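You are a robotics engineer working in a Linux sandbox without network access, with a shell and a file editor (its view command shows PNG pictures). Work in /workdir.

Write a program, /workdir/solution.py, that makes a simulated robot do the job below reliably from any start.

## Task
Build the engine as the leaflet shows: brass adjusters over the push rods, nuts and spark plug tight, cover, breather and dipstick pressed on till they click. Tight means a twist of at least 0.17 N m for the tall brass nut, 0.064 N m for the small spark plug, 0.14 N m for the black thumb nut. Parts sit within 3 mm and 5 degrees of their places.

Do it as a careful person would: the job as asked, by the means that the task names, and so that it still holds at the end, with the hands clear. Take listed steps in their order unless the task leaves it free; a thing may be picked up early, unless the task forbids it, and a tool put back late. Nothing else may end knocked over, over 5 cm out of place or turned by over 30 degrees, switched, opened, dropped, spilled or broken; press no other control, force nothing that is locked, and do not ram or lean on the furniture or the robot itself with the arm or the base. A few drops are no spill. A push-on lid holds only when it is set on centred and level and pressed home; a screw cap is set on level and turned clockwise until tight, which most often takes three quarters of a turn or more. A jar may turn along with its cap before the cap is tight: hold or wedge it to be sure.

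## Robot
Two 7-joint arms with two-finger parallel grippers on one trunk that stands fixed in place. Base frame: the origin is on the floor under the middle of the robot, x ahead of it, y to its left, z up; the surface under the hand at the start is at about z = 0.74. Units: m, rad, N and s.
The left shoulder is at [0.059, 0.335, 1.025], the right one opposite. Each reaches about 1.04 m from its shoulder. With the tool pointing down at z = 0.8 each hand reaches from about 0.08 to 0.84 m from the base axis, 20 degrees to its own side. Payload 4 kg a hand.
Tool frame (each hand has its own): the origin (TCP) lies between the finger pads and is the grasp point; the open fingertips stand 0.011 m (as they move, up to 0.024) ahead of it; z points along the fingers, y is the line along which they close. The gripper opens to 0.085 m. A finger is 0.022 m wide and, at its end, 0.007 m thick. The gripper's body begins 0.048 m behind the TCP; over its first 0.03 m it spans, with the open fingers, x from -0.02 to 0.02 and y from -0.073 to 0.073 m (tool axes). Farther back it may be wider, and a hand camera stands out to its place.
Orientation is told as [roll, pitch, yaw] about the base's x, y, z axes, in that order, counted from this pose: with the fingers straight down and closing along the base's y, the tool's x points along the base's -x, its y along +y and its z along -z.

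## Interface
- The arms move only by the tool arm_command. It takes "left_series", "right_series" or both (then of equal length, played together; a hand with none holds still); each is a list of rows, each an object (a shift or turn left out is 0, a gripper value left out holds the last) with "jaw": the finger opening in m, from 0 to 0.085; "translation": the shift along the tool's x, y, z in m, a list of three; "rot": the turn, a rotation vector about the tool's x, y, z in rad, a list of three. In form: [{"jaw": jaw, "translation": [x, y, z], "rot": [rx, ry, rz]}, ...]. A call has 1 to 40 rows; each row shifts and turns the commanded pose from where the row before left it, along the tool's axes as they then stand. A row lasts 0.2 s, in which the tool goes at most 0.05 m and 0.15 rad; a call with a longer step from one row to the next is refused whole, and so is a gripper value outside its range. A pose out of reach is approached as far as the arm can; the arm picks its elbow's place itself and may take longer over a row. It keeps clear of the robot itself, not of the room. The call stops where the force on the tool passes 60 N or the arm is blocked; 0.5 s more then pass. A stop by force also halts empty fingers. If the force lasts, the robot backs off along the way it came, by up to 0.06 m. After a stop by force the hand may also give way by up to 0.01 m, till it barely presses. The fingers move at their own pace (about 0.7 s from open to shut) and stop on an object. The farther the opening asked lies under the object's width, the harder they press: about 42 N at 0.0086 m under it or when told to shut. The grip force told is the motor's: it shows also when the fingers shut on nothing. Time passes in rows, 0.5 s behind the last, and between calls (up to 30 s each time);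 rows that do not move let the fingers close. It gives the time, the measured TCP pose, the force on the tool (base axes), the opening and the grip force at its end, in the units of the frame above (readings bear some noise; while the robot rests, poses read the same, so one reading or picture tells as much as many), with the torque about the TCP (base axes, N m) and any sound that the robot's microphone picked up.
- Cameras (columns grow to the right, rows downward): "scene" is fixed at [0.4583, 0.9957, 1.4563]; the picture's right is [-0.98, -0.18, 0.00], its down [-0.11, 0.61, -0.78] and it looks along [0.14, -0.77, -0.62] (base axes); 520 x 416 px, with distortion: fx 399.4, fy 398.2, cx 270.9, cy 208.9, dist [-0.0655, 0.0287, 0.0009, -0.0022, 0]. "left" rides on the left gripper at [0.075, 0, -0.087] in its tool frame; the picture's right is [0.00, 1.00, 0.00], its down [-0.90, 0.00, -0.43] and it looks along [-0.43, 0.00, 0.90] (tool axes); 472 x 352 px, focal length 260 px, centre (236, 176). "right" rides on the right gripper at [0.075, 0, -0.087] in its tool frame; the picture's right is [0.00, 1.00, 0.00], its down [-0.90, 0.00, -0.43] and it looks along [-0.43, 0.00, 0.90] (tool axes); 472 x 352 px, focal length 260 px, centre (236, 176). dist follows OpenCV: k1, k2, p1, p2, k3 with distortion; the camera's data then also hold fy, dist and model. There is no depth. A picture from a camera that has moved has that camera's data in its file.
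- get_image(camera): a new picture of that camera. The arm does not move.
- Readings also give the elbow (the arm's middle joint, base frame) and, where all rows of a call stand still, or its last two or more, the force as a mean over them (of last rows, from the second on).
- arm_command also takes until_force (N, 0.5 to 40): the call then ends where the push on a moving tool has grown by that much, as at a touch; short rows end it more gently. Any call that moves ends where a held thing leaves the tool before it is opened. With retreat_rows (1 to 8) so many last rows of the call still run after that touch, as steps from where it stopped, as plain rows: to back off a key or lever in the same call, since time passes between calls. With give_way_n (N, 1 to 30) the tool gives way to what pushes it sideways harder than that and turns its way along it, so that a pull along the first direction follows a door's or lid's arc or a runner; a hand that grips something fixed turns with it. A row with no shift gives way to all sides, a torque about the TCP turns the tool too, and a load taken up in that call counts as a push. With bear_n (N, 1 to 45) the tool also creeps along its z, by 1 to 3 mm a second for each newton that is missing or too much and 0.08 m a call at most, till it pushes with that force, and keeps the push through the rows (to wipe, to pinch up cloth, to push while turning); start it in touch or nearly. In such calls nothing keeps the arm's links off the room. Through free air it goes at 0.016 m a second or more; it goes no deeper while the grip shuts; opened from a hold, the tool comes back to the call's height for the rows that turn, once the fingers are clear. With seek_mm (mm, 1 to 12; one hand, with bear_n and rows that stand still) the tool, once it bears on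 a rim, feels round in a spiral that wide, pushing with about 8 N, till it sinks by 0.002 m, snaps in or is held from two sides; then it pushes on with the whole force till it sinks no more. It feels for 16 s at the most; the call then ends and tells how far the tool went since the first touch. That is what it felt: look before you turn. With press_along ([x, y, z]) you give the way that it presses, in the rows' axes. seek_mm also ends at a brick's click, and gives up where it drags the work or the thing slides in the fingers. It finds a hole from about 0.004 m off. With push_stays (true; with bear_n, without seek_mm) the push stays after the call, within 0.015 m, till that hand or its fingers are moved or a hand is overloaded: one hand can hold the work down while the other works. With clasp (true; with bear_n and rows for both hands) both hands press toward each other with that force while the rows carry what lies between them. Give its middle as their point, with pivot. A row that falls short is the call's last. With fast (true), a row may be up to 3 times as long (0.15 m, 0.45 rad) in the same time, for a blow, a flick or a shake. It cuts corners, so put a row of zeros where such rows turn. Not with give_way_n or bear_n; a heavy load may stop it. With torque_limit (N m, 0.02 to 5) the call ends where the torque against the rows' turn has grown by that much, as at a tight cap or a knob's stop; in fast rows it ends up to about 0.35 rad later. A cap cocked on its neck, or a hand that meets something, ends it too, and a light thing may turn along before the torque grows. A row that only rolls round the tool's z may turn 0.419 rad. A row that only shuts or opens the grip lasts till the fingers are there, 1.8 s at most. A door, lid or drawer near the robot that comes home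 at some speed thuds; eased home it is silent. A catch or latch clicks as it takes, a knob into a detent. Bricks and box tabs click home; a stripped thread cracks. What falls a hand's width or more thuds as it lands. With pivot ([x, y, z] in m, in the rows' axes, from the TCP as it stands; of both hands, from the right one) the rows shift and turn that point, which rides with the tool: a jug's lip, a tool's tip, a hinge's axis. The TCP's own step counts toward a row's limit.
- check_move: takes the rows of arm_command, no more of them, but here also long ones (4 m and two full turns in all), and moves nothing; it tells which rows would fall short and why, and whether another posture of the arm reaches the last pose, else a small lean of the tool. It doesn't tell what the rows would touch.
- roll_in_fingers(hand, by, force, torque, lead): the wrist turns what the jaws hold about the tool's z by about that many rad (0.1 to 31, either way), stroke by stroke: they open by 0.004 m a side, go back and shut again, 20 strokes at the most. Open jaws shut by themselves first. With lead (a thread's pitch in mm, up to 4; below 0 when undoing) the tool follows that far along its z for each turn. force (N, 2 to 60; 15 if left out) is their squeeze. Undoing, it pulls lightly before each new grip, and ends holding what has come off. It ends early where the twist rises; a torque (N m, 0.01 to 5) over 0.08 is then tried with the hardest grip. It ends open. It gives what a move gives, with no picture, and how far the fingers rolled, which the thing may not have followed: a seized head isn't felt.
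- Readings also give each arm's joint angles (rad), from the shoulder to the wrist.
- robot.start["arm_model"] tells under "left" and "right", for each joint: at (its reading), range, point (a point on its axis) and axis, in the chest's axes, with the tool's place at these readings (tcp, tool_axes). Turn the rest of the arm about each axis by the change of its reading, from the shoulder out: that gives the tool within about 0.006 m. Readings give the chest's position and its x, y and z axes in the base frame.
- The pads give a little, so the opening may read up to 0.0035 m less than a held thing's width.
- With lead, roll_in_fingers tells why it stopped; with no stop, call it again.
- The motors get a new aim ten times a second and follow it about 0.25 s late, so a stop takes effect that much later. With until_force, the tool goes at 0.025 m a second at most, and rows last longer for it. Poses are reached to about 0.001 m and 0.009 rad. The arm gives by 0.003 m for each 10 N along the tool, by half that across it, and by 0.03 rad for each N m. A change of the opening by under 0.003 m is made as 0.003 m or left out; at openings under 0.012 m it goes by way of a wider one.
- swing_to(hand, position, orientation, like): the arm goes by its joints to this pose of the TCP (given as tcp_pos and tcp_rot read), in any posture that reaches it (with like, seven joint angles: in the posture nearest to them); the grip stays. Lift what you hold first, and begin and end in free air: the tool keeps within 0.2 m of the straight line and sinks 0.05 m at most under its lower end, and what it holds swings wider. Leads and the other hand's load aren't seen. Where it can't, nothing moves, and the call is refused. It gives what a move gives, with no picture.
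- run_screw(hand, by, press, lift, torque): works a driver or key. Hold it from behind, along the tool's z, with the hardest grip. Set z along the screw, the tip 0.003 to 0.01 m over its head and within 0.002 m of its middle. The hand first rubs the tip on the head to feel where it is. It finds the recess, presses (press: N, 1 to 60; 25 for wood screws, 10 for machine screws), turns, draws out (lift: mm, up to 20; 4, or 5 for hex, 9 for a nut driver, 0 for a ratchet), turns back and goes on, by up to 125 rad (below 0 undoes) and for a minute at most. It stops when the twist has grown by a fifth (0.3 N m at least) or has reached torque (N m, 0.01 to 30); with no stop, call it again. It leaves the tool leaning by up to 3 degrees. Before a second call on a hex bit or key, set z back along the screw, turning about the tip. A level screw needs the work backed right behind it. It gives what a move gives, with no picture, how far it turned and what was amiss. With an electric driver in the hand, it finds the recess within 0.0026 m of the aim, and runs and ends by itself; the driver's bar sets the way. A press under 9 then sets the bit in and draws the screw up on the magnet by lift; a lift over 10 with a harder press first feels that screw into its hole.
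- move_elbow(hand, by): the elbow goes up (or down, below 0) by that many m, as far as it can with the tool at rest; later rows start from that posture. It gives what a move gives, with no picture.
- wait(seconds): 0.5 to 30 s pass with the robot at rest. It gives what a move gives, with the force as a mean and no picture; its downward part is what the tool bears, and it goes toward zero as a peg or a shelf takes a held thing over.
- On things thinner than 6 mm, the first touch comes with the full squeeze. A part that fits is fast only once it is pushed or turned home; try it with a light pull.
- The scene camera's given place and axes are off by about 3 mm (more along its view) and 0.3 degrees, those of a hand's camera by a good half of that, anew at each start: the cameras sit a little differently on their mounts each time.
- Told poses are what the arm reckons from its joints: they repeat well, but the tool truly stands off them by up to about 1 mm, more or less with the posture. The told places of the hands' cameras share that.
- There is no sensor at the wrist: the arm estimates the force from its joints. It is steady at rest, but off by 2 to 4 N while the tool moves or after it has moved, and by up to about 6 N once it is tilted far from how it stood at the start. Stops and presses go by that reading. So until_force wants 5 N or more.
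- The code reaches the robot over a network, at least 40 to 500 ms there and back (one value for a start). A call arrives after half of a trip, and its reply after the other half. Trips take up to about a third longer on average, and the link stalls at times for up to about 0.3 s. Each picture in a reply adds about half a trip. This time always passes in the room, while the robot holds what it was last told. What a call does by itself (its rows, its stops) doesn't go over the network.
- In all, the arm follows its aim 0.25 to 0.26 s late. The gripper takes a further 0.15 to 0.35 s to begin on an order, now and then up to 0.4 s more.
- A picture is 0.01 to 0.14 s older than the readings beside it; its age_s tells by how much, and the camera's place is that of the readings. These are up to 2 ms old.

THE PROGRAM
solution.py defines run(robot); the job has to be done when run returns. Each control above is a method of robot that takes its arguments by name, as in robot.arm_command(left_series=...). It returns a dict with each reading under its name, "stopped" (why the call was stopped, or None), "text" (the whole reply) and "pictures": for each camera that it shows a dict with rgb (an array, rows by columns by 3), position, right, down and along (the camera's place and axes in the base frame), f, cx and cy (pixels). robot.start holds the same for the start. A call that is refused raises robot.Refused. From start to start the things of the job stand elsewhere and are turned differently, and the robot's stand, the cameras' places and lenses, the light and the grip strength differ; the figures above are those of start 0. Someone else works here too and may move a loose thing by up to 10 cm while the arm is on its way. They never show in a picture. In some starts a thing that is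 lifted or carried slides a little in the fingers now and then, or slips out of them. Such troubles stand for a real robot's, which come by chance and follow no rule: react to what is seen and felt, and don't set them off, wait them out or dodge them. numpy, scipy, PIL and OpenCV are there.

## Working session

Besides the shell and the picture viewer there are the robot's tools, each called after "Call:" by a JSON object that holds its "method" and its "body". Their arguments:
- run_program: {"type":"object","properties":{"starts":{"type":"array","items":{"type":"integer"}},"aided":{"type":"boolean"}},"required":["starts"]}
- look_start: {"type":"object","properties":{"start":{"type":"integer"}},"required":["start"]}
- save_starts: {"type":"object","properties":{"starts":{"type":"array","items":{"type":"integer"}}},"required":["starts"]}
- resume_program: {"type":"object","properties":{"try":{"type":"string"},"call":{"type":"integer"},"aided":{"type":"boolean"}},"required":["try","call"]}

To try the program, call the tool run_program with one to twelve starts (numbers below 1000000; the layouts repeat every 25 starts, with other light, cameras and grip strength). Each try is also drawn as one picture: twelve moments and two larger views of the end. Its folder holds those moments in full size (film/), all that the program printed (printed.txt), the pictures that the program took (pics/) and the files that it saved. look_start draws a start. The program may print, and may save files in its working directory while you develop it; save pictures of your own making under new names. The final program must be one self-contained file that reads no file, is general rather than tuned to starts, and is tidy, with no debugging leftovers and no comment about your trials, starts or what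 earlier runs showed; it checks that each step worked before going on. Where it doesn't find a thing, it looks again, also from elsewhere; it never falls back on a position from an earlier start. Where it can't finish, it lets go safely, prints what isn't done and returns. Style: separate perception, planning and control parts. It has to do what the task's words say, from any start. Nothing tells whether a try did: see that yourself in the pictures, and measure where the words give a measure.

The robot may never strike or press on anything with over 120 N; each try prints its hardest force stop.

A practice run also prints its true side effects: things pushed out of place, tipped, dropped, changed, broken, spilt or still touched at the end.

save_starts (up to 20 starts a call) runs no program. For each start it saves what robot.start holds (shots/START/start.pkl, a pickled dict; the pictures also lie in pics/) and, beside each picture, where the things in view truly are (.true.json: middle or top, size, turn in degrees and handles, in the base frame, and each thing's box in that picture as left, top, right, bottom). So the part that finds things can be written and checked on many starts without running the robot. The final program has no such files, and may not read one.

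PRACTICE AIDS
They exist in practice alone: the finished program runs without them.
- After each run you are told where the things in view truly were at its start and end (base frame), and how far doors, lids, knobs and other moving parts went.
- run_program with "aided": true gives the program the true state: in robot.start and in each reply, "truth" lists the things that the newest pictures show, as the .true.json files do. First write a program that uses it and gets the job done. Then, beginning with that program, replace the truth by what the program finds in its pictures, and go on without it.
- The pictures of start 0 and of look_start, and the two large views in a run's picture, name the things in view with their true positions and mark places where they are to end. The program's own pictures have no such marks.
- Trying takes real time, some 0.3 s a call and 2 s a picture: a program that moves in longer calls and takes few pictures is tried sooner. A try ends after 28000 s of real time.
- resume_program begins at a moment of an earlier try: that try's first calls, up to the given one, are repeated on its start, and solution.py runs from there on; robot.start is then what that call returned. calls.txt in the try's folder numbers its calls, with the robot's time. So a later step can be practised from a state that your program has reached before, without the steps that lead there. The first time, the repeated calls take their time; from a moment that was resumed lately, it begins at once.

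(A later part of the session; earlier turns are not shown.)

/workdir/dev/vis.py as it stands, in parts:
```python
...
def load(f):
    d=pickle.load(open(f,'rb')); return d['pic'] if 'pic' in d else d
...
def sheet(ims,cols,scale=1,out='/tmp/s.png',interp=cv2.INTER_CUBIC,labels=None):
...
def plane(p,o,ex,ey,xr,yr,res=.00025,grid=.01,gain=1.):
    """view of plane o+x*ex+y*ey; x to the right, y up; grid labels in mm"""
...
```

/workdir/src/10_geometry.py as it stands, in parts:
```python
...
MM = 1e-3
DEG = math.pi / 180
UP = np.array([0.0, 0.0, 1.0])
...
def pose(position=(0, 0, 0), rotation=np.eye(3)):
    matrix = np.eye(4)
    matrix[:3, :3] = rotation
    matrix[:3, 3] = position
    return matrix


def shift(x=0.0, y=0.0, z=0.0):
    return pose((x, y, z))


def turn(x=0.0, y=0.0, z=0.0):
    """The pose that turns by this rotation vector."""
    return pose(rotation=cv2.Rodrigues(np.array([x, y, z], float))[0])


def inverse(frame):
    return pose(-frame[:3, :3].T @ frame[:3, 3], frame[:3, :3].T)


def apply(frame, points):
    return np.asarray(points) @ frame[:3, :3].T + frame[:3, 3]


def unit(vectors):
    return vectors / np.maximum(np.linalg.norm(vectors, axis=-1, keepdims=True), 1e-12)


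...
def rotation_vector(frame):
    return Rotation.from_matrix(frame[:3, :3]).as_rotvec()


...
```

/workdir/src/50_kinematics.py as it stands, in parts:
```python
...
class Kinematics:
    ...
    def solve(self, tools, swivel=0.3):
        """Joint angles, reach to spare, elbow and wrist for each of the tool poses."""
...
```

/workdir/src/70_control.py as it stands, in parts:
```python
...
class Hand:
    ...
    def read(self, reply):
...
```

View /tmp/s1.png

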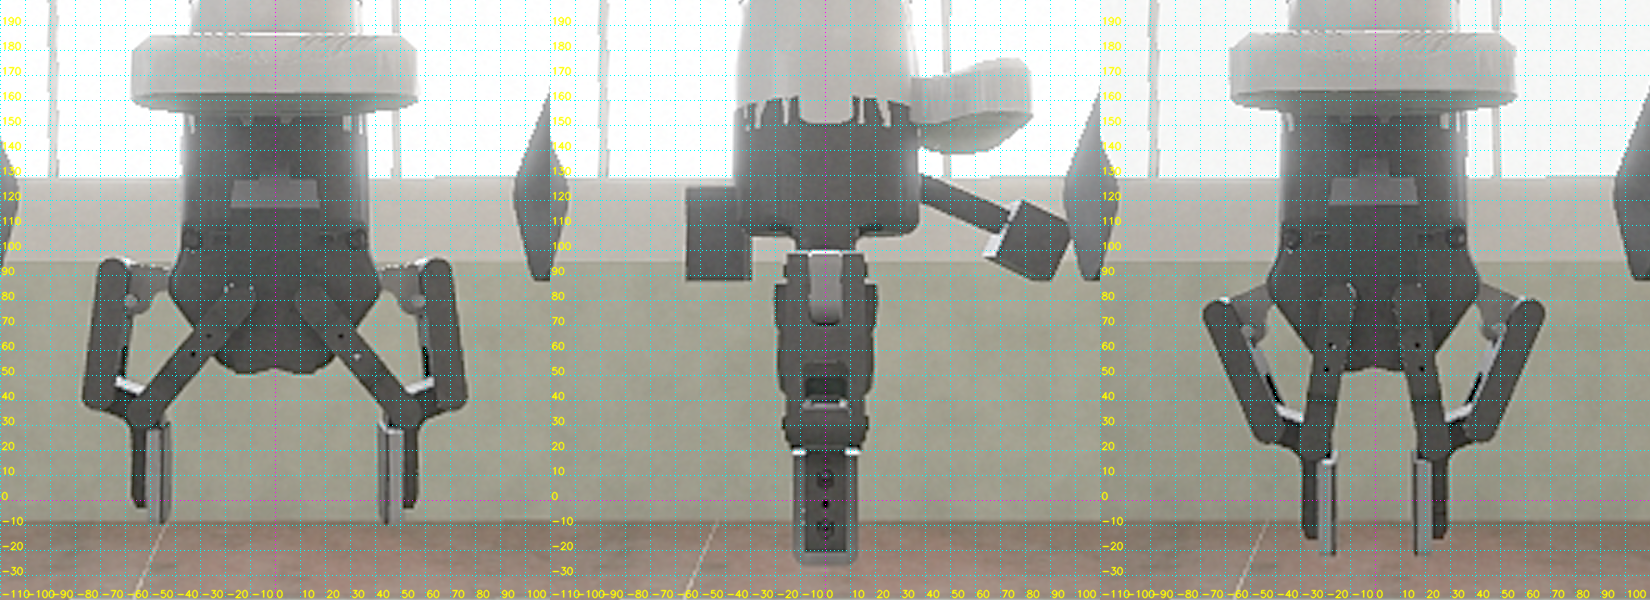

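View /tmp/s2.png

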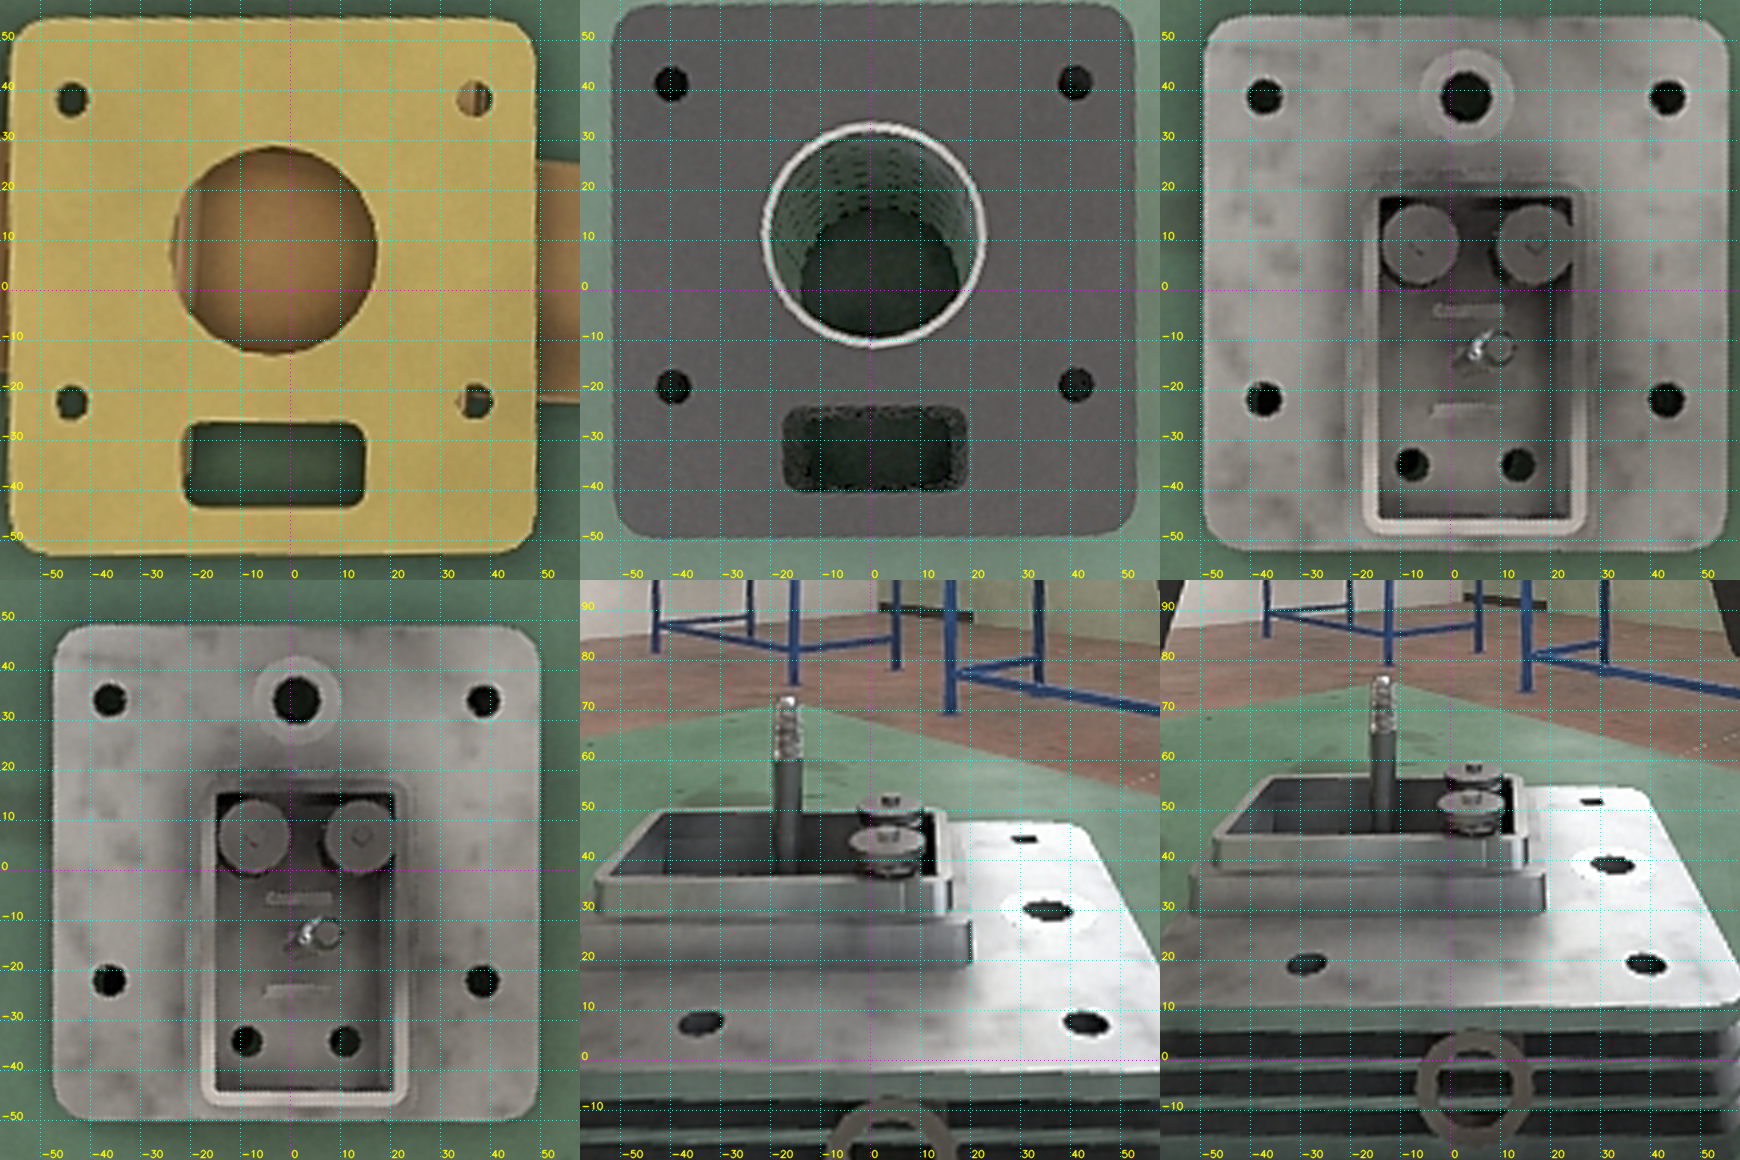

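```bash
cd /workdir
cat > /tmp/a.py <<'E'
import sys; sys.path.insert(0,'/workdir/dev')
from vis import *
r='runs/004_start0/'
X=[1,0,0];Y=[0,1,0];Z=[0,0,1]
L=lambda n: load(r+n+'.pkl')
a=plane(L('eng_0'),[.568,.1,.821],X,Y,(-.08,.08),(-.15,.13),.00033)
b=plane(L('eng_2'),[.568,.1,.746],X,Y,(-.08,.08),(-.15,.13),.00033)
c=plane(L('eng_2'),[.568,.1,.787],X,Y,(-.08,.08),(-.15,.13),.00033)
d=plane(L('eng_4'),[.568,-.006,.74],X,Z,(-.08,.08),(-.03,.15),.00033)
sheet([a,b,c,d],4,1,'/tmp/s1.png')
E
python3 /tmp/a.py
```

```text
(no output)
```

View /tmp/s1.png

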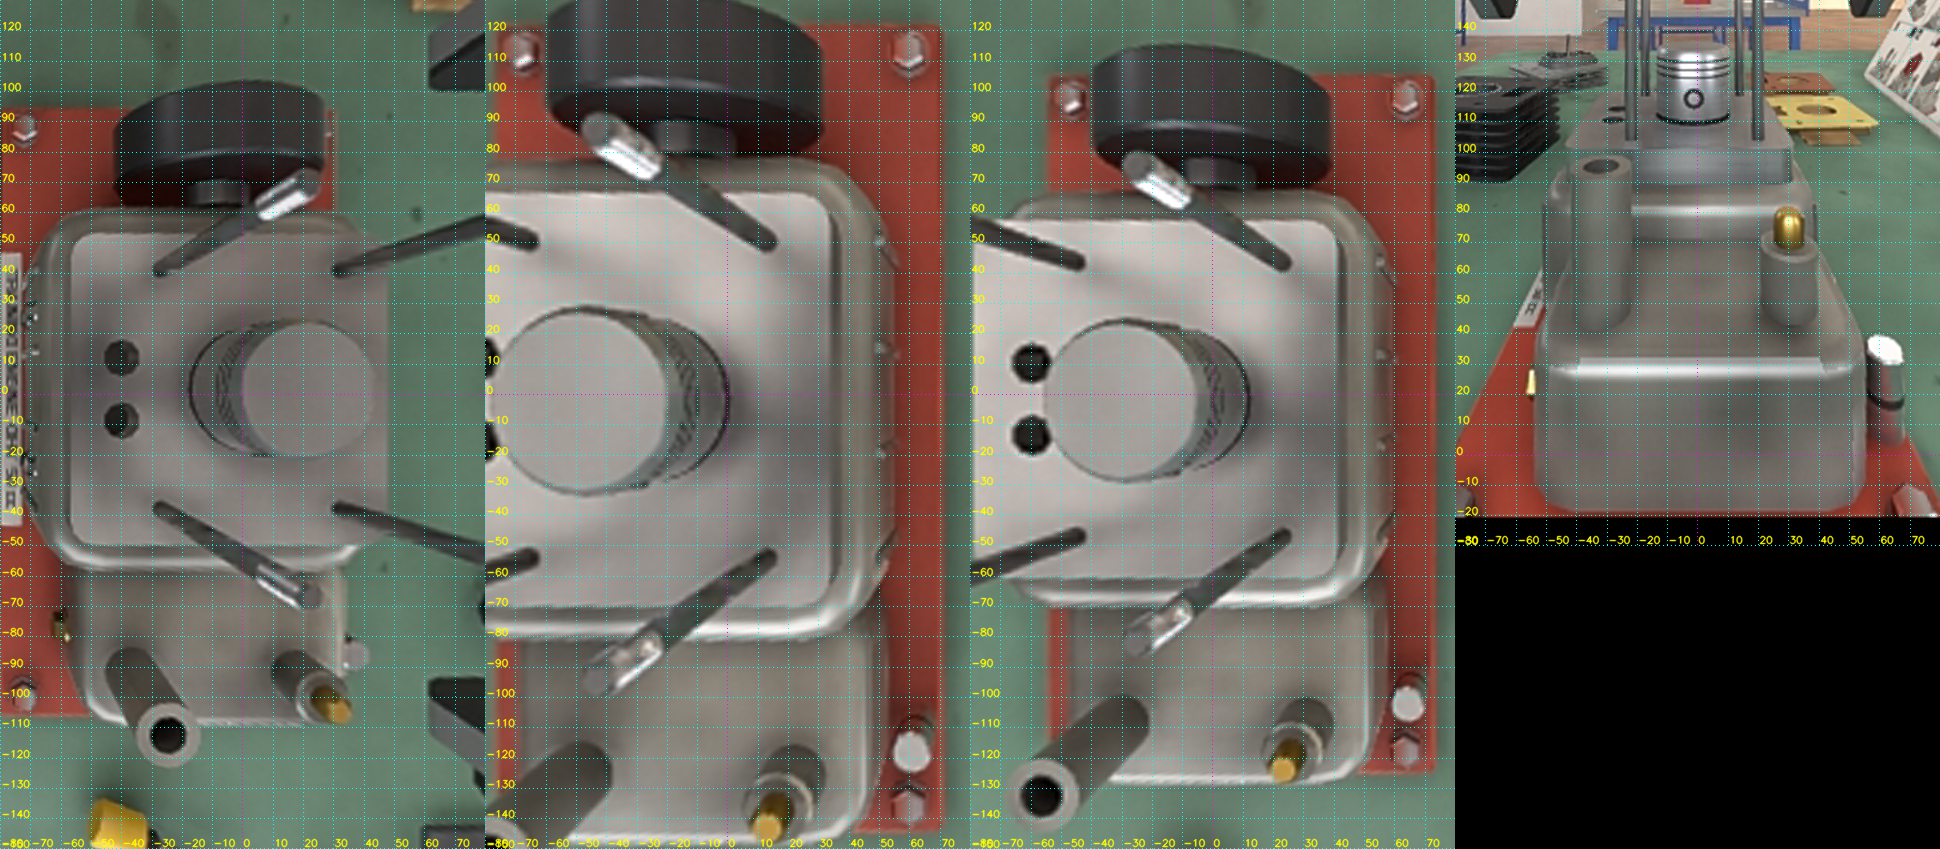

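```bash
cd /workdir && cat > src/20_shapes.py <<'E'


# =============================================================================
# Shapes: what the camera looks for and what the hand keeps clear of.
# =============================================================================

def rounded_outline(half, corner):
    """The corners, anticlockwise, of a rectangle with rounded corners; a circle at most."""
    angles = (np.arange(24) + 0.5) * math.pi / 12
    spokes = np.stack([np.cos(angles), np.sin(angles)], 1)
    if corner == 0:
        return np.sign(spokes[::6]) * half
    return np.sign(spokes) * (np.array(half) - corner) + spokes * corner


def along_outline(outline, spacing):
    """Evenly spread points on a closed outline, with the direction that it runs there."""
    sides = np.roll(outline, -1, 0) - outline
    ends = np.cumsum(np.linalg.norm(sides, axis=1))
    count = max(10, round(ends[-1] / spacing))
    runs = (np.arange(count) + 0.5) * ends[-1] / count
    side = np.searchsorted(ends, runs)
    tangents = unit(sides[side])
    return np.roll(outline, -1, 0)[side] - tangents * (ends[side] - runs)[:, None], tangents


def lifted(flat, z=0.0):
    return np.column_stack([flat, np.broadcast_to(z, len(flat))])


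class Solid:
    """A prism along its own z with a rounded rectangle as its section. Sizes are given in mm.

    edges names those that show well: t(op rim), b(ottom rim) and s(ides). With no height
    it is a hole or a mark on a face that looks up.
    """

    def __init__(self, xs, ys, zs, corner=0.0, colour=None, edges="tbs", frame=np.eye(4)):
        bounds = np.array([xs, ys, zs], float) * MM
        self.frame = frame @ shift(*bounds.mean(1))
        self.to_local = inverse(self.frame)
        self.half = (bounds[:, 1] - bounds[:, 0]) / 2
        self.corner, self.colour, self.edges = corner * MM, colour, edges
        self.outline = rounded_outline(self.half[:2], self.corner)
        sides = unit(np.roll(self.outline, -1, 0) - self.outline)
        self.normals = np.vstack([np.cross(lifted(sides), UP), UP, -UP])
        self.offsets = np.r_[np.sum(self.normals[:-2, :2] * self.outline, 1), self.half[2], self.half[2]]

    def distance(self, points):
        """How far the points lie outside; below 0 inside."""
        beyond = np.abs(apply(self.to_local, points)) - self.half
        flat = beyond[..., :2] + self.corner
        aside = (np.linalg.norm(np.maximum(flat, 0), axis=-1) + np.minimum(flat.max(-1), 0)
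                 - self.corner)
        above = beyond[..., 2]
        return (np.hypot(np.maximum(aside, 0), np.maximum(above, 0))
                + np.minimum(np.maximum(aside, above), 0))

    def hides(self, points, eye):
        """Which of the points it hides from the eye."""
        inside = self.offsets - 0.25 * MM
        start = apply(self.to_local, points) @ self.normals.T - inside
        end = apply(self.to_local, eye) @ self.normals.T - inside
        with np.errstate(divide="ignore", invalid="ignore"):
            crossing = start / (start - end)
        enters = np.where(start > 0, np.where(end < 0, crossing, 2.0), 0.0).max(1)
        leaves = np.where((start <= 0) & (end > 0), crossing, 1.0).min(1)
        return enters < leaves

    def edge_samples(self, spacing):
        """Rows of point, tangent and the normals of the two faces that meet there, and
        whether the edge is a crease, which shows inside the silhouette too."""
        rows = []
        points, tangents = along_outline(self.outline, spacing)
        outward = np.cross(lifted(tangents), UP)
        for name, side in (("t", 1), ("b", -1)):
            if name in self.edges:
                cap = np.tile(UP * side, (len(points), 1))
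                rows.append([lifted(points, side * self.half[2]), lifted(tangents),
                             outward if self.half[2] else cap, cap, np.ones(len(points), bool)])
        if "s" in self.edges:
            count, walls = max(1, round(2 * self.half[2] / spacing)), self.normals[:-2]
            for z in ((np.arange(count) + 0.5) * 2 / count - 1) * self.half[2]:
                rows.append([lifted(self.outline, z), np.tile(UP, (len(walls), 1)), walls,
                             np.roll(walls, 1, 0), np.zeros(len(walls), bool)])
        return [[apply(self.frame, row[0])] + [v @ self.frame[:3, :3].T for v in row[1:4]] + [row[4]]
                for row in rows]

    def face_samples(self, spacing, inset=0.0):
        """Points spread over the surface, at least inset from its edges, and their normals."""
        def spread(half):
            count = max(2, math.ceil(2 * (half - inset) / spacing) + 1)
            return np.linspace(-1, 1, count) * max(half - inset, 0)
        rim, tangents = along_outline(self.outline, spacing)
        points = [lifted(rim, z) for z in spread(self.half[2])] if self.half[2] else []
        normals = [np.cross(lifted(tangents), UP)] * len(points)
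        grid = np.array(list(itertools.product(spread(self.half[0]), spread(self.half[1]))))
        grid = grid[(grid @ self.normals[:-2, :2].T <= self.offsets[:-2] - inset + 1e-6).all(1)]
        grid = np.vstack([grid, [[0, 0]]])
        for side in (1, -1) if self.half[2] else (1,):
            points.append(lifted(grid, side * self.half[2]))
            normals.append(np.tile(UP * side, (len(grid), 1)))
        return apply(self.frame, np.vstack(points)), np.vstack(normals) @ self.frame[:3, :3].T


def rod(diameter, zs, x=0.0, y=0.0, **looks):
    radius = diameter / 2
    return Solid((x - radius, x + radius), (y - radius, y + radius), zs, radius, **looks)


def hole(diameter, z, x=0.0, y=0.0, colour=None):
    return rod(diameter, (z, z), x, y, colour=colour, edges="t")


class Shape:
    """Solids that make up one thing, with samples of its edges."""

    def __init__(self, *solids, spacing=1.5):
        self.solids, self.spacing = solids, spacing * MM
        self.bodies = [solid for solid in solids if solid.half[2] > 0]
        rows = [row for solid in solids for row in solid.edge_samples(self.spacing)]
        self.edges = [np.concatenate(column) for column in zip(*rows)]
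        self.hull = np.vstack([apply(body.frame, lifted(body.outline, side * body.half[2]))
                               for body in self.bodies or solids for side in (1, -1)])
        self.middle = (self.hull.min(0) + self.hull.max(0)) / 2
        self.radius = np.linalg.norm(self.hull - self.middle, axis=1).max()

    def distance(self, points):
        return np.min([body.distance(points) for body in self.bodies], 0)

    def hides(self, points, eye):
        return np.any([np.zeros(len(points), bool)] + [b.hides(points, eye) for b in self.bodies], 0)

    def visible_edges(self, eye):
        """The edge points that show from the eye, and their tangents."""
        points, tangents, first, second, crease = self.edges
        facing = [np.sum(normals * (eye - points), 1) > 0 for normals in (first, second)]
        shown = np.flatnonzero(np.where(crease, facing[0] | facing[1], facing[0] ^ facing[1]))
        shown = shown[~self.hides(points[shown], eye)]
        return points[shown], tangents[shown]


@dataclass(eq=False)
class Thing:
    """A shape at a pose."""
    shape: Shape
    pose: np.ndarray

    def distance(self, points):
        return self.shape.distance(apply(inverse(self.pose), points))

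    def hides(self, points, eye):
        to_local = inverse(self.pose)
        return self.shape.hides(apply(to_local, points), apply(to_local, eye))

    @property
    def middle(self):
        return apply(self.pose, self.shape.middle)
E
cat > src/40_vision.py <<'E'


# =============================================================================
# Perception: pictures, and fitting shapes to their edges.
# =============================================================================

class Picture:
    """A picture with its camera's pose. screens are the things known to block the view."""

    def __init__(self, data, correction=np.eye(4), screens=()):
        axes = np.column_stack([data["right"], data["down"], data["along"]])
        self.camera = pose(data["position"], Rotation.from_matrix(axes).as_matrix()) @ correction
        self.eye = self.camera[:3, 3]
        self.to_camera = inverse(self.camera)
        self.focal = data["f"]
        self.centre = np.array([data["cx"], data["cy"]]) - 0.5
        self.rgb = np.asarray(data["rgb"], np.float32)
        self.size = np.array(self.rgb.shape[1::-1])
        self.tones = cv2.GaussianBlur(np.log(self.rgb + 25), (0, 0), 0.5)
        self.screens = list(screens)

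    def project(self, points):
        local = apply(self.to_camera, points)
        return local[..., :2] / np.maximum(local[..., 2:], 1e-3) * self.focal + self.centre

    def on_level(self, pixels, z):
        """Where the rays through these pixels come to this height."""
        flat = (np.asarray(pixels, float) - self.centre) / self.focal
        rays = np.concatenate([flat, np.ones_like(flat[..., :1])], -1) @ self.camera[:3, :3].T
        return self.eye + rays * (z - self.eye[2]) / np.minimum(rays[..., 2:], -1e-3)

    def shows(self, points, border=3):
        pixels = self.project(points)
        shown = ((pixels > border) & (pixels < self.size - 1 - border)).all(1)
        for screen in self.screens:
            shown[shown] = ~screen.hides(points[shown], self.eye)
        return shown

    def outline(self, shape, place):
        """The edge points of the shape that show, with their pixels and normals in the picture."""
        points, tangents = shape.visible_edges(apply(inverse(place), self.eye))
        shown = self.shows(apply(place, points))
        points, tangents = points[shown], tangents[shown]
        pixels = self.project(apply(place, points))
        runs = unit(self.project(apply(place, points + 0.1 * MM * tangents)) - pixels)
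        return points, pixels, runs[:, ::-1] * [1, -1]

    def nearest_edges(self, pixels, normals, reach):
        """For each pixel, how far along its normal an edge lies, and how clear that is (0 to 1)."""
        steps = np.arange(-2 * math.ceil(reach) - 2, 2 * math.ceil(reach) + 3) / 2
        lines = pixels[:, None] + steps[:, None] * normals[:, None]
        aside = normals[:, None, ::-1] * [1, -1]
        profiles = sum(sample(self.tones, lines + k * aside) for k in (-0.8, 0, 0.8)) / 3
        slopes = np.linalg.norm(profiles[:, 2:] - profiles[:, :-2], axis=2)
        before, here, after = slopes[:, :-2], slopes[:, 1:-1], slopes[:, 2:]
        clarity = np.where((here >= before) & (here > after), here ** 2 / (here ** 2 + 0.12 ** 2), 0)
        offsets = steps[2:-2] + 0.25 * (after - before) / np.maximum(2 * here - before - after, 1e-6)
        best = np.argmax(clarity * np.sqrt(here) * np.exp(-(steps[2:-2] / reach) ** 2), 1)
        rows = np.arange(len(pixels))
        return np.clip(offsets[rows, best], -reach - 1, reach + 1), clarity[rows, best]


def sample(image, pixels):
    """The image's values at an array (rows by columns by 2) of pixels."""
    return cv2.remap(image, pixels.astype(np.float32), None, cv2.INTER_LINEAR,
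                     borderMode=cv2.BORDER_REPLICATE)


@dataclass
class Fit:
    pose: np.ndarray
    support: float  # the share of the shape's edges that the pictures show where expected
    points: int


def fit(shape, guess, pictures, freedom, about=None, reaches=(4, 3, 2, 1.5, 1.5)):
    """Moves the shape from the guess until its edges lie on those of the pictures.

    freedom is the spread allowed in three shifts and three turns, in the axes of about
    (by default the base's, at the shape's middle); 0 holds that one fixed.
    """
    about = shift(*apply(guess, shape.middle)) if about is None else about
    held, spread = inverse(about) @ guess, np.array(freedom, float)
    basis = np.diag(spread)[spread > 0]

    def placed(values):
        twist = values @ basis
        return about @ shift(*twist[:3]) @ turn(*twist[3:]) @ held

    def measure(values, reach):
        slopes, offsets, clarity = [np.zeros((0, len(basis)))], [np.zeros(0)], [np.zeros(0)]
        for picture in pictures:
            points, pixels, normals = picture.outline(shape, placed(values))
            if len(points):
                moved = [picture.project(apply(placed(values + 0.01 * nudge), points)) - pixels
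                         for nudge in np.eye(len(basis))]
                slopes.append(np.sum(np.array(moved) * normals, 2).T / 0.01)
                found = picture.nearest_edges(pixels, normals, reach)
                offsets.append(found[0])
                clarity.append(found[1])
        return np.vstack(slopes), np.concatenate(offsets), np.concatenate(clarity)

    values = np.zeros(len(basis))
    for reach in reaches:
        slopes, offsets, clarity = measure(values, reach)
        step = np.zeros(len(basis))
        for _ in range(4):
            weights = clarity / (1 + ((offsets - slopes @ step) / (0.4 * reach)) ** 2) ** 2
            step = np.linalg.solve(slopes.T * weights @ slopes + np.eye(len(basis)),
                                   slopes.T @ (weights * offsets) - values)
        values = values + step
    _, offsets, clarity = measure(values, 1.5)
    support = np.sum(clarity * np.exp(-offsets ** 2)) / max(len(offsets), 1)
    return Fit(placed(values), float(support), len(offsets))
E
cat > dev/tools.py <<'E'
import sys,glob,pickle; sys.path.insert(0,'/workdir/dev')
from vis import sheet, load, loadpng, plane
def loadsrc(g,upto='99'):
    exec(compile(''.join(open(f).read() for f in sorted(glob.glob('/workdir/src/*.py')) if f.split('/')[-1][:2]<=upto),'src','exec'),g)
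import numpy as np,cv2
def overlay(pic,items,scale=3,pad=12,box=None,gamma=1.):
    pts=[pic.outline(s,T)[1] for s,T in items]
    a=np.vstack(pts)
    if box is None:
        if len(a)==0: a=np.array([[0,0],pic.size])
        x0,y0=np.maximum(a.min(0)-pad,0).astype(int); x1,y1=np.minimum(a.max(0)+pad,pic.size).astype(int)
    else: x0,y0,x1,y1=box
    im=(255*(pic.rgb[y0:y1,x0:x1]/255)**(1/gamma)).astype(np.uint8)
    if scale>50: scale=scale/max(im.shape[:2])
    im=cv2.resize(im,None,fx=scale,fy=scale,interpolation=cv2.INTER_CUBIC)
    for k,p in enumerate(pts):
        for u,v in p: cv2.circle(im,(int(((u-x0+.5)*scale-.5)*16),int(((v-y0+.5)*scale-.5)*16)),16,[(255,0,255),(0,255,255),(255,255,0)][k%3],-1,cv2.LINE_AA,4)
    return im
E
cat > /tmp/a.py <<'E'
import sys; sys.path.insert(0,'/workdir/dev')
from tools import *
loadsrc(globals(),'40')
# joint calibration of camera + engine
studs=[(x,y) for x in(-30,30) for y in(-40,40)]
parts={'deck':Solid((-60,46),(-52,52),(68,78),8,edges='t'),'h1':hole(12.6,78,-43,10),'h2':hole(12.6,78,-43,-10),'piston':rod(39,(78,114),edges='ts'),
 'plate':Solid((-78,72),(-142,123),(0,6),edges='t'),'tube':rod(18,(44,92),-32,-106,edges='ts'),'tubeh':hole(10,92,-32,-106),'boss':rod(18,(44,66),30,-106,edges='ts')}
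for i,(x,y) in enumerate(studs): parts[f's{i}']=rod(5,(78,175),x,y,edges='s')
eng=Shape(*parts.values(),spacing=2)
from scipy.optimize import least_squares
def calib(datas,shape,E0,free_z=True):
    x=np.zeros(12)
    def C(x): return shift(*x[:3]*2e-3)@turn(*x[3:6]*3e-3)
    def E(x): return E0@shift(*x[6:9]*3e-3)@turn(*x[9:12]*[1e-3,1e-3,5e-3])
    for reach in (6,5,4,3,2,2,1.5,1.5):
        M=[]
        for d in datas:
            p=Picture(d,C(x),SCR(d)); pts,px,n=p.outline(shape,E(x)); o,c=p.nearest_edges(px,n,reach); M.append((Picture(d),pts,px+n*o[:,None],n,c))
        def res(x):
            r=[x]
            for p,pts,t,n,c in M:
                W=apply(p.camera@inverse(C(x))@p.to_camera@E(x),pts); r.append(np.sum((p.project(W)-t)*n,1)*c)
            return np.concatenate(r)
        x=least_squares(res,x,loss='cauchy',f_scale=.3*reach).x
    return C(x),E(x)
def SCR(d):
    cam=Picture(d).camera; a=math.atan2(.4303,.9027); N=pose([.075,0,-.087],np.array([[0,1,0],[-np.cos(a),0,-np.sin(a)],[-np.sin(a),0,np.cos(a)]]).T)
    return [Thing(Shape(Solid((-14,14),(41,75),(-60,12)),Solid((-14,14),(-75,-41),(-60,12)),spacing=50),cam@inverse(N))]
if __name__=='__main__':
  D=[load(f'runs/004_start0/eng_{i}.pkl') for i in range(5)]+[load(f'runs/003_start0/eng_{i}.pkl') for i in range(6)]
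  C,E=calib(D,eng,shift(.57,.1,.74))
  print(C[:3,3]*1e3,rotation_vector(C)*1e3,E[:3,3],rotation_vector(E)*1e3)
  P=[Picture(d,C,SCR(d)+[Thing(eng,E)]) for d in D]
  for k,s in parts.items():
    sh=Shape(s); f=fit(sh,E,P,[3e-3]*3+[0]*3); 
    rad=[]
    for p in P:
        pts,px,n=p.outline(sh,f.pose)
        if len(pts)==0: continue
        o,c=p.nearest_edges(px,n,2); q=pts-sh.middle; q[:,2]=0; dd=np.sum((p.project(apply(f.pose,pts+unit(q)*1e-3))-px)*n,1); ok=(abs(dd)>.6)&(c>.5); rad+=list(o[ok]/dd[ok])
    print(k,((inverse(E)@f.pose)[:3,3]*1e3).round(2),'rad %.2f'%np.median(rad),round(f.support,2),f.points)
  sheet([overlay(p,[(eng,E)],620) for p in P[:3]+P[4:5]+P[7:9]],3,1,'/tmp/s1.png')
E
cp /tmp/a.py dev/cal_engine.py; time python3 /tmp/a.py
```

```text
[-2.35283208 -3.08856516 -0.54452747] [-7.15072876  1.16128669  3.1269321 ] [0.56981771 0.09959931 0.74201757] [-1.17854582  2.8919118  -1.69437465]
deck [ 0.29  0.27 -0.23] rad -0.05 0.72 2613
h1 [0.19 1.34 0.01] rad -0.84 0.55 268
h2 [-0.59 -0.02 -0.03] rad -0.99 0.54 275
piston [ 0.3  -1.06  1.94] rad -0.06 0.51 1171
plate [-0.26 -0.07 -0.39] rad -0.02 0.57 3360
tube [ 1.16 -0.87 -0.09] rad 0.24 0.39 762
tubeh [ 0.33 -1.31  0.39] rad 0.32 0.81 231
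boss [-0.32 -1.06 -0.17] rad 0.11 0.53 589
s0 [-0.01  0.2  -0.  ] rad 0.18 0.71 1430
s1 [ 0.43 -0.08 -0.  ] rad 0.04 0.7 779
s2 [-0.35  0.34 -0.  ] rad 0.03 0.76 845
s3 [-0.16 -0.13 -0.  ] rad 0.22 0.7 1146
real	0m4.572s
user	0m6.037s
sys	0m0.360s
```

View /tmp/s1.png

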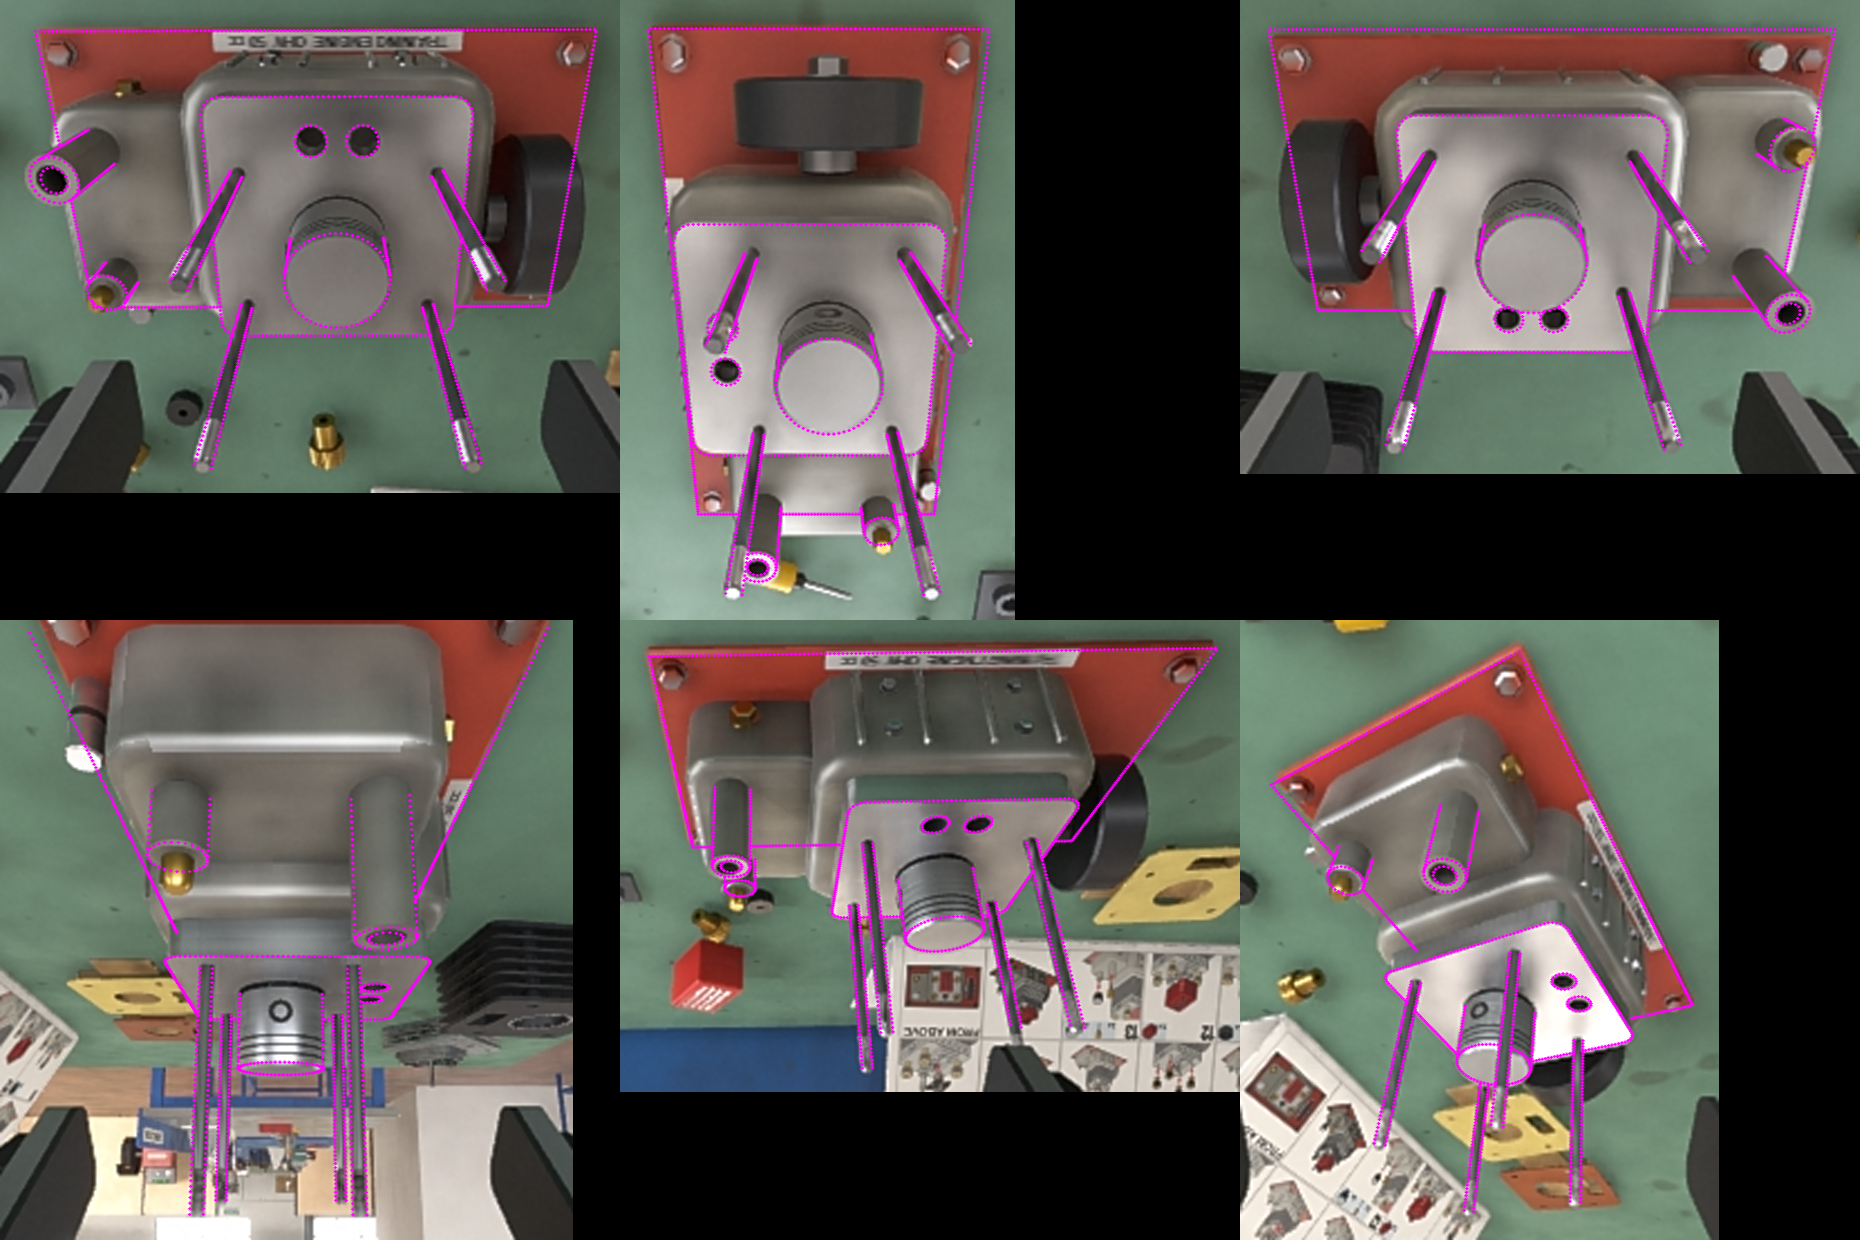

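```bash
cd /workdir && cat > dev/ba.py <<'E'
import sys; sys.path.insert(0,'/workdir/dev')
from tools import *
loadsrc(globals(),'40')
from scipy.optimize import least_squares
np.set_printoptions(suppress=True,linewidth=200)
CAM={'left':np.array([.0739,.0002,-.0884]),'right':np.array([.0754,.0013,-.087])}
_a=math.atan2(.4303,.9027); _N=np.array([[0,1,0],[-np.cos(_a),0,-np.sin(_a)],[-np.sin(_a),0,np.cos(_a)]]).T
def toolof(d,side): return Picture(d).camera@inverse(pose(CAM[side],_N))
def screen(d,side): return Thing(Shape(Solid((-14,14),(40,75),(-60,14)),Solid((-14,14),(-75,-40),(-60,14)),spacing=50),toolof(d,side))
def ba(views,params,build,reaches=(5,4,3,2,2,1.5,1.5),fk=(.5e-3,1e-3)):
    """views: list of (data,side,camkey). params: {name:(init,sigma)}. build(p,view index,tool)-> list of (solid list,pose,key,occluded by fingers)"""
    names=list(params); p0=np.array([params[n][0] for n in names],float); sg=np.array([params[n][1] for n in names],float)
    cams=sorted({v[2] for v in views}); n=len(names); x=np.zeros(n+6*len(cams)+6*len(views))
    def P(x): return dict(zip(names,p0+sg*x[:n]))
    def C(x,i): k=n+6*cams.index(views[i][2]); return shift(*x[k:k+3]*2e-3)@turn(*x[k+3:k+6]*4e-3)
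    def F(x,i): k=n+6*len(cams)+6*i; return shift(*x[k:k+3]*fk[0])@turn(*x[k+3:k+6]*fk[1])
    tools=[toolof(v[0],v[1]) for v in views]
    def pic(x,i):
        p=PICS[i]; p.camera=tools[i]@F(x,i)@pose(CAM[views[i][1]],_N)@C(x,i); p.eye=p.camera[:3,3]; p.to_camera=inverse(p.camera); return p
    PICS=[Picture(v[0]) for v in views]
    for reach in reaches:
        H=np.eye(len(x)); g=-x.copy(); stats=[]
        for i in range(len(views)):
            p=pic(x,i); items=build(P(x),i,tools[i]@F(x,i))
            alts=[build(P(x+.02*np.eye(len(x))[k]),i,tools[i]@F(x,i)) for k in range(n)]
            for j,(solids,T,key,occ) in enumerate(items):
                p=pic(x,i); p.screens=[screen(views[i][0],views[i][1])] if occ else []
                sh=Shape(*solids,spacing=1.5)
                for m,s in enumerate(solids):
                    if not s.edges: continue
                    one=Shape(s,spacing=1.5); p=pic(x,i)
                    pts,px,nr=p.outline(one,T)
                    ok=~sh.hides(pts,apply(inverse(T),p.eye)); pts,px,nr=pts[ok],px[ok],nr[ok]
                    if len(pts)==0: continue
                    o,c=p.nearest_edges(px,nr,reach); J=np.zeros((len(pts),len(x))); loc=apply(s.to_local,pts)
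                    for k in range(n):
                        s2=alts[k][j][0][m]; sc=np.where(s.half>0,s2.half/np.maximum(s.half,1e-9),1)
                        J[:,k]=np.sum((p.project(apply(alts[k][j][1]@s2.frame,loc*sc))-px)*nr,1)/.02
                    for k in list(range(n+6*cams.index(views[i][2]),n+6*cams.index(views[i][2])+6))+(list(range(n+6*len(cams)+6*i,n+6*len(cams)+6*i+6)) if occ else []):
                        J[:,k]=np.sum((pic(x+.02*np.eye(len(x))[k],i).project(apply(T,pts))-px)*nr,1)/.02
                    w=c/(1+(o/(.4*reach))**2)**2; H+=J.T*w@J; g+=J.T@(w*o); stats.append(np.c_[o,c])
        x=x+np.linalg.solve(H,g)
    sd=np.sqrt(np.diag(np.linalg.inv(H))); S=np.vstack(stats)
    print(' '.join('%s=%.2f(%.2f)'%(k,v,s) for (k,v),s in zip(P(x).items(),sd[:n]*sg)))
    print('median |res|',np.median(abs(S[S[:,1]>.5,0])).round(3))
    for c in cams:
        k=n+6*cams.index(c); print(c,(x[k:k+3]*2).round(2),(x[k+3:k+6]*4).round(2))
    print('fk rms mm',np.sqrt(np.mean((x[n+6*len(cams):].reshape(-1,6)*np.repeat(fk,3)*1e3)**2,0)).round(2))
    out=[]
    for i in range(len(views)):
        p=pic(x,i); p.screens=[]; out.append((p,[(Shape(*it[0]),it[1]) for it in build(P(x),i,tools[i]@F(x,i))]))
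    return P(x),out
SIDEWAYS=turn(x=math.pi/2)  # local z -> -y, local y -> z
def pads(p,w=85.1):
    h=w/2+p['pw']; 
    return [Solid((-p['px'],p['px']),(p['tip']-37.5,p['tip']),zs,2.5,frame=SIDEWAYS,edges=e) for zs,e in(((h,h+p['pt']),'tbs'),((-h-p['pt'],-h),'tbs'))]+[Solid((-14,14),(-60,p['tip']-36),zs,frame=SIDEWAYS,edges='') for zs in((h-.5,h+30),(-h-30,-h+.5))]+[Solid((-7,7),(-30,p['tip']-6),zs,frame=SIDEWAYS,edges='') for zs in((h+4,h+14),(-h-14,-h-4))]
PADP={'pw':(0,.5),'px':(11,.5),'tip':(10.5,1),'pt':(7,.5)}
E
cat > /tmp/a.py <<'E'
exec(open('/workdir/dev/ba.py').read())
V=[(load(f'runs/004_start0/eng_{i}.pkl'),'right','r0') for i in range(5)]+[(load(f'runs/003_start0/eng_{i}.pkl'),'right','r0') for i in range(6)]+[(load(f'runs/004_start0/{n}.pkl'),'right','r0') for n in('nut_0','breather_0','rocker_0')]
params=dict(ex=(570,2),ey=(100,2),yaw=(0,.3),deck=(80,2),hd=(11,1),hx=(-43,1),hy=(10.5,1),pd=(39,1),pz=(118,2),py=(0,1),x0=(-78,2),x1=(72,2),y0=(-142,2),y1=(123,2),tx=(-31.5,1),ty=(-107,1),tz=(94,2),td=(18,1),th=(10.5,1),bx=(30,1),by=(-107,1),bz=(68,2),sd=(5.2,.5),sz=(177,2),nz=(80,2),nd=(10,1),fy0=(78,3),fy1=(102,3),fd=(74,3),fx=(-3,3),fz=(45,3),**PADP)
def build(p,i,tool):
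    s=[Solid((-60,46),(-52,52),(68,p['deck']),8,edges='t'),hole(p['hd'],p['deck'],p['hx'],p['hy']),hole(p['hd'],p['deck'],p['hx'],-p['hy']),rod(p['pd'],(p['deck'],p['pz']),0,p['py'],edges='ts'),
    Solid((p['x0'],p['x1']),(p['y0'],p['y1']),(0,6),edges='tb'),rod(p['td'],(50,p['tz']),p['tx'],p['ty'],edges='ts'),hole(p['th'],p['tz'],p['tx'],p['ty']),rod(18,(50,p['bz']),p['bx'],p['by'],edges='ts'),rod(p['nd'],(p['bz'],p['nz']),p['bx'],p['by'],edges='s'),
    Solid((-68,58),(-62,62),(6,70),14,edges=''),Solid((-54,54),(-128,-50),(6,46),12,edges=''),rod(p['fd'],(-p['fy1'],-p['fy0']),p['fx'],p['fz'],frame=SIDEWAYS)]
    s+=[rod(p['sd'],(p['deck'],p['sz']),x,y,edges='ts') for x in(-30,30) for y in(-40,40)]
    return ([(s,shift(p['ex']*MM,p['ey']*MM,.74)@turn(z=p['yaw']*DEG),'e',True)] if i<11 else [])+[(pads(p),tool,'p',False)]
p,out=ba(V,params,build)
sheet([overlay(out[i][0],out[i][1][:1],620) for i in (0,1,4,7)]+[overlay(out[i][0],out[i][1][-1:],6,box=(70,200,170,300),gamma=1.6) for i in (11,12)],3,1,'/tmp/s1.png')
E
time python3 /tmp/a.py
```

```text
ex=569.80(0.17) ey=100.43(0.17) yaw=-0.12(0.05) deck=80.07(0.13) hd=10.75(0.14) hx=-42.98(0.10) hy=10.44(0.10) pd=40.19(0.12) pz=117.36(0.19) py=-0.55(0.10) x0=-78.95(0.07) x1=69.74(0.10) y0=-142.88(0.10) y1=124.03(0.13) tx=-31.87(0.07) ty=-107.73(0.08) tz=94.70(0.16) td=19.60(0.11) th=10.69(0.16) bx=29.84(0.09) by=-107.78(0.10) bz=67.98(0.22) sd=5.49(0.03) sz=177.12(0.20) nz=80.00(2.00) nd=9.56(0.19) fy0=77.68(0.09) fy1=101.60(0.10) fd=73.41(0.17) fx=-0.05(0.08) fz=46.77(0.18) pw=1.54(0.11) px=10.34(0.06) tip=10.88(0.35) pt=7.45(0.06)
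median |res| 0.27
r0 [-0.43 -1.23 -1.83] [-1.51 -1.03  1.61]
fk rms mm [0.36 0.94 0.19 0.43 0.61 0.48]
real	0m12.999s
user	0m24.618s
sys	0m0.248s
```

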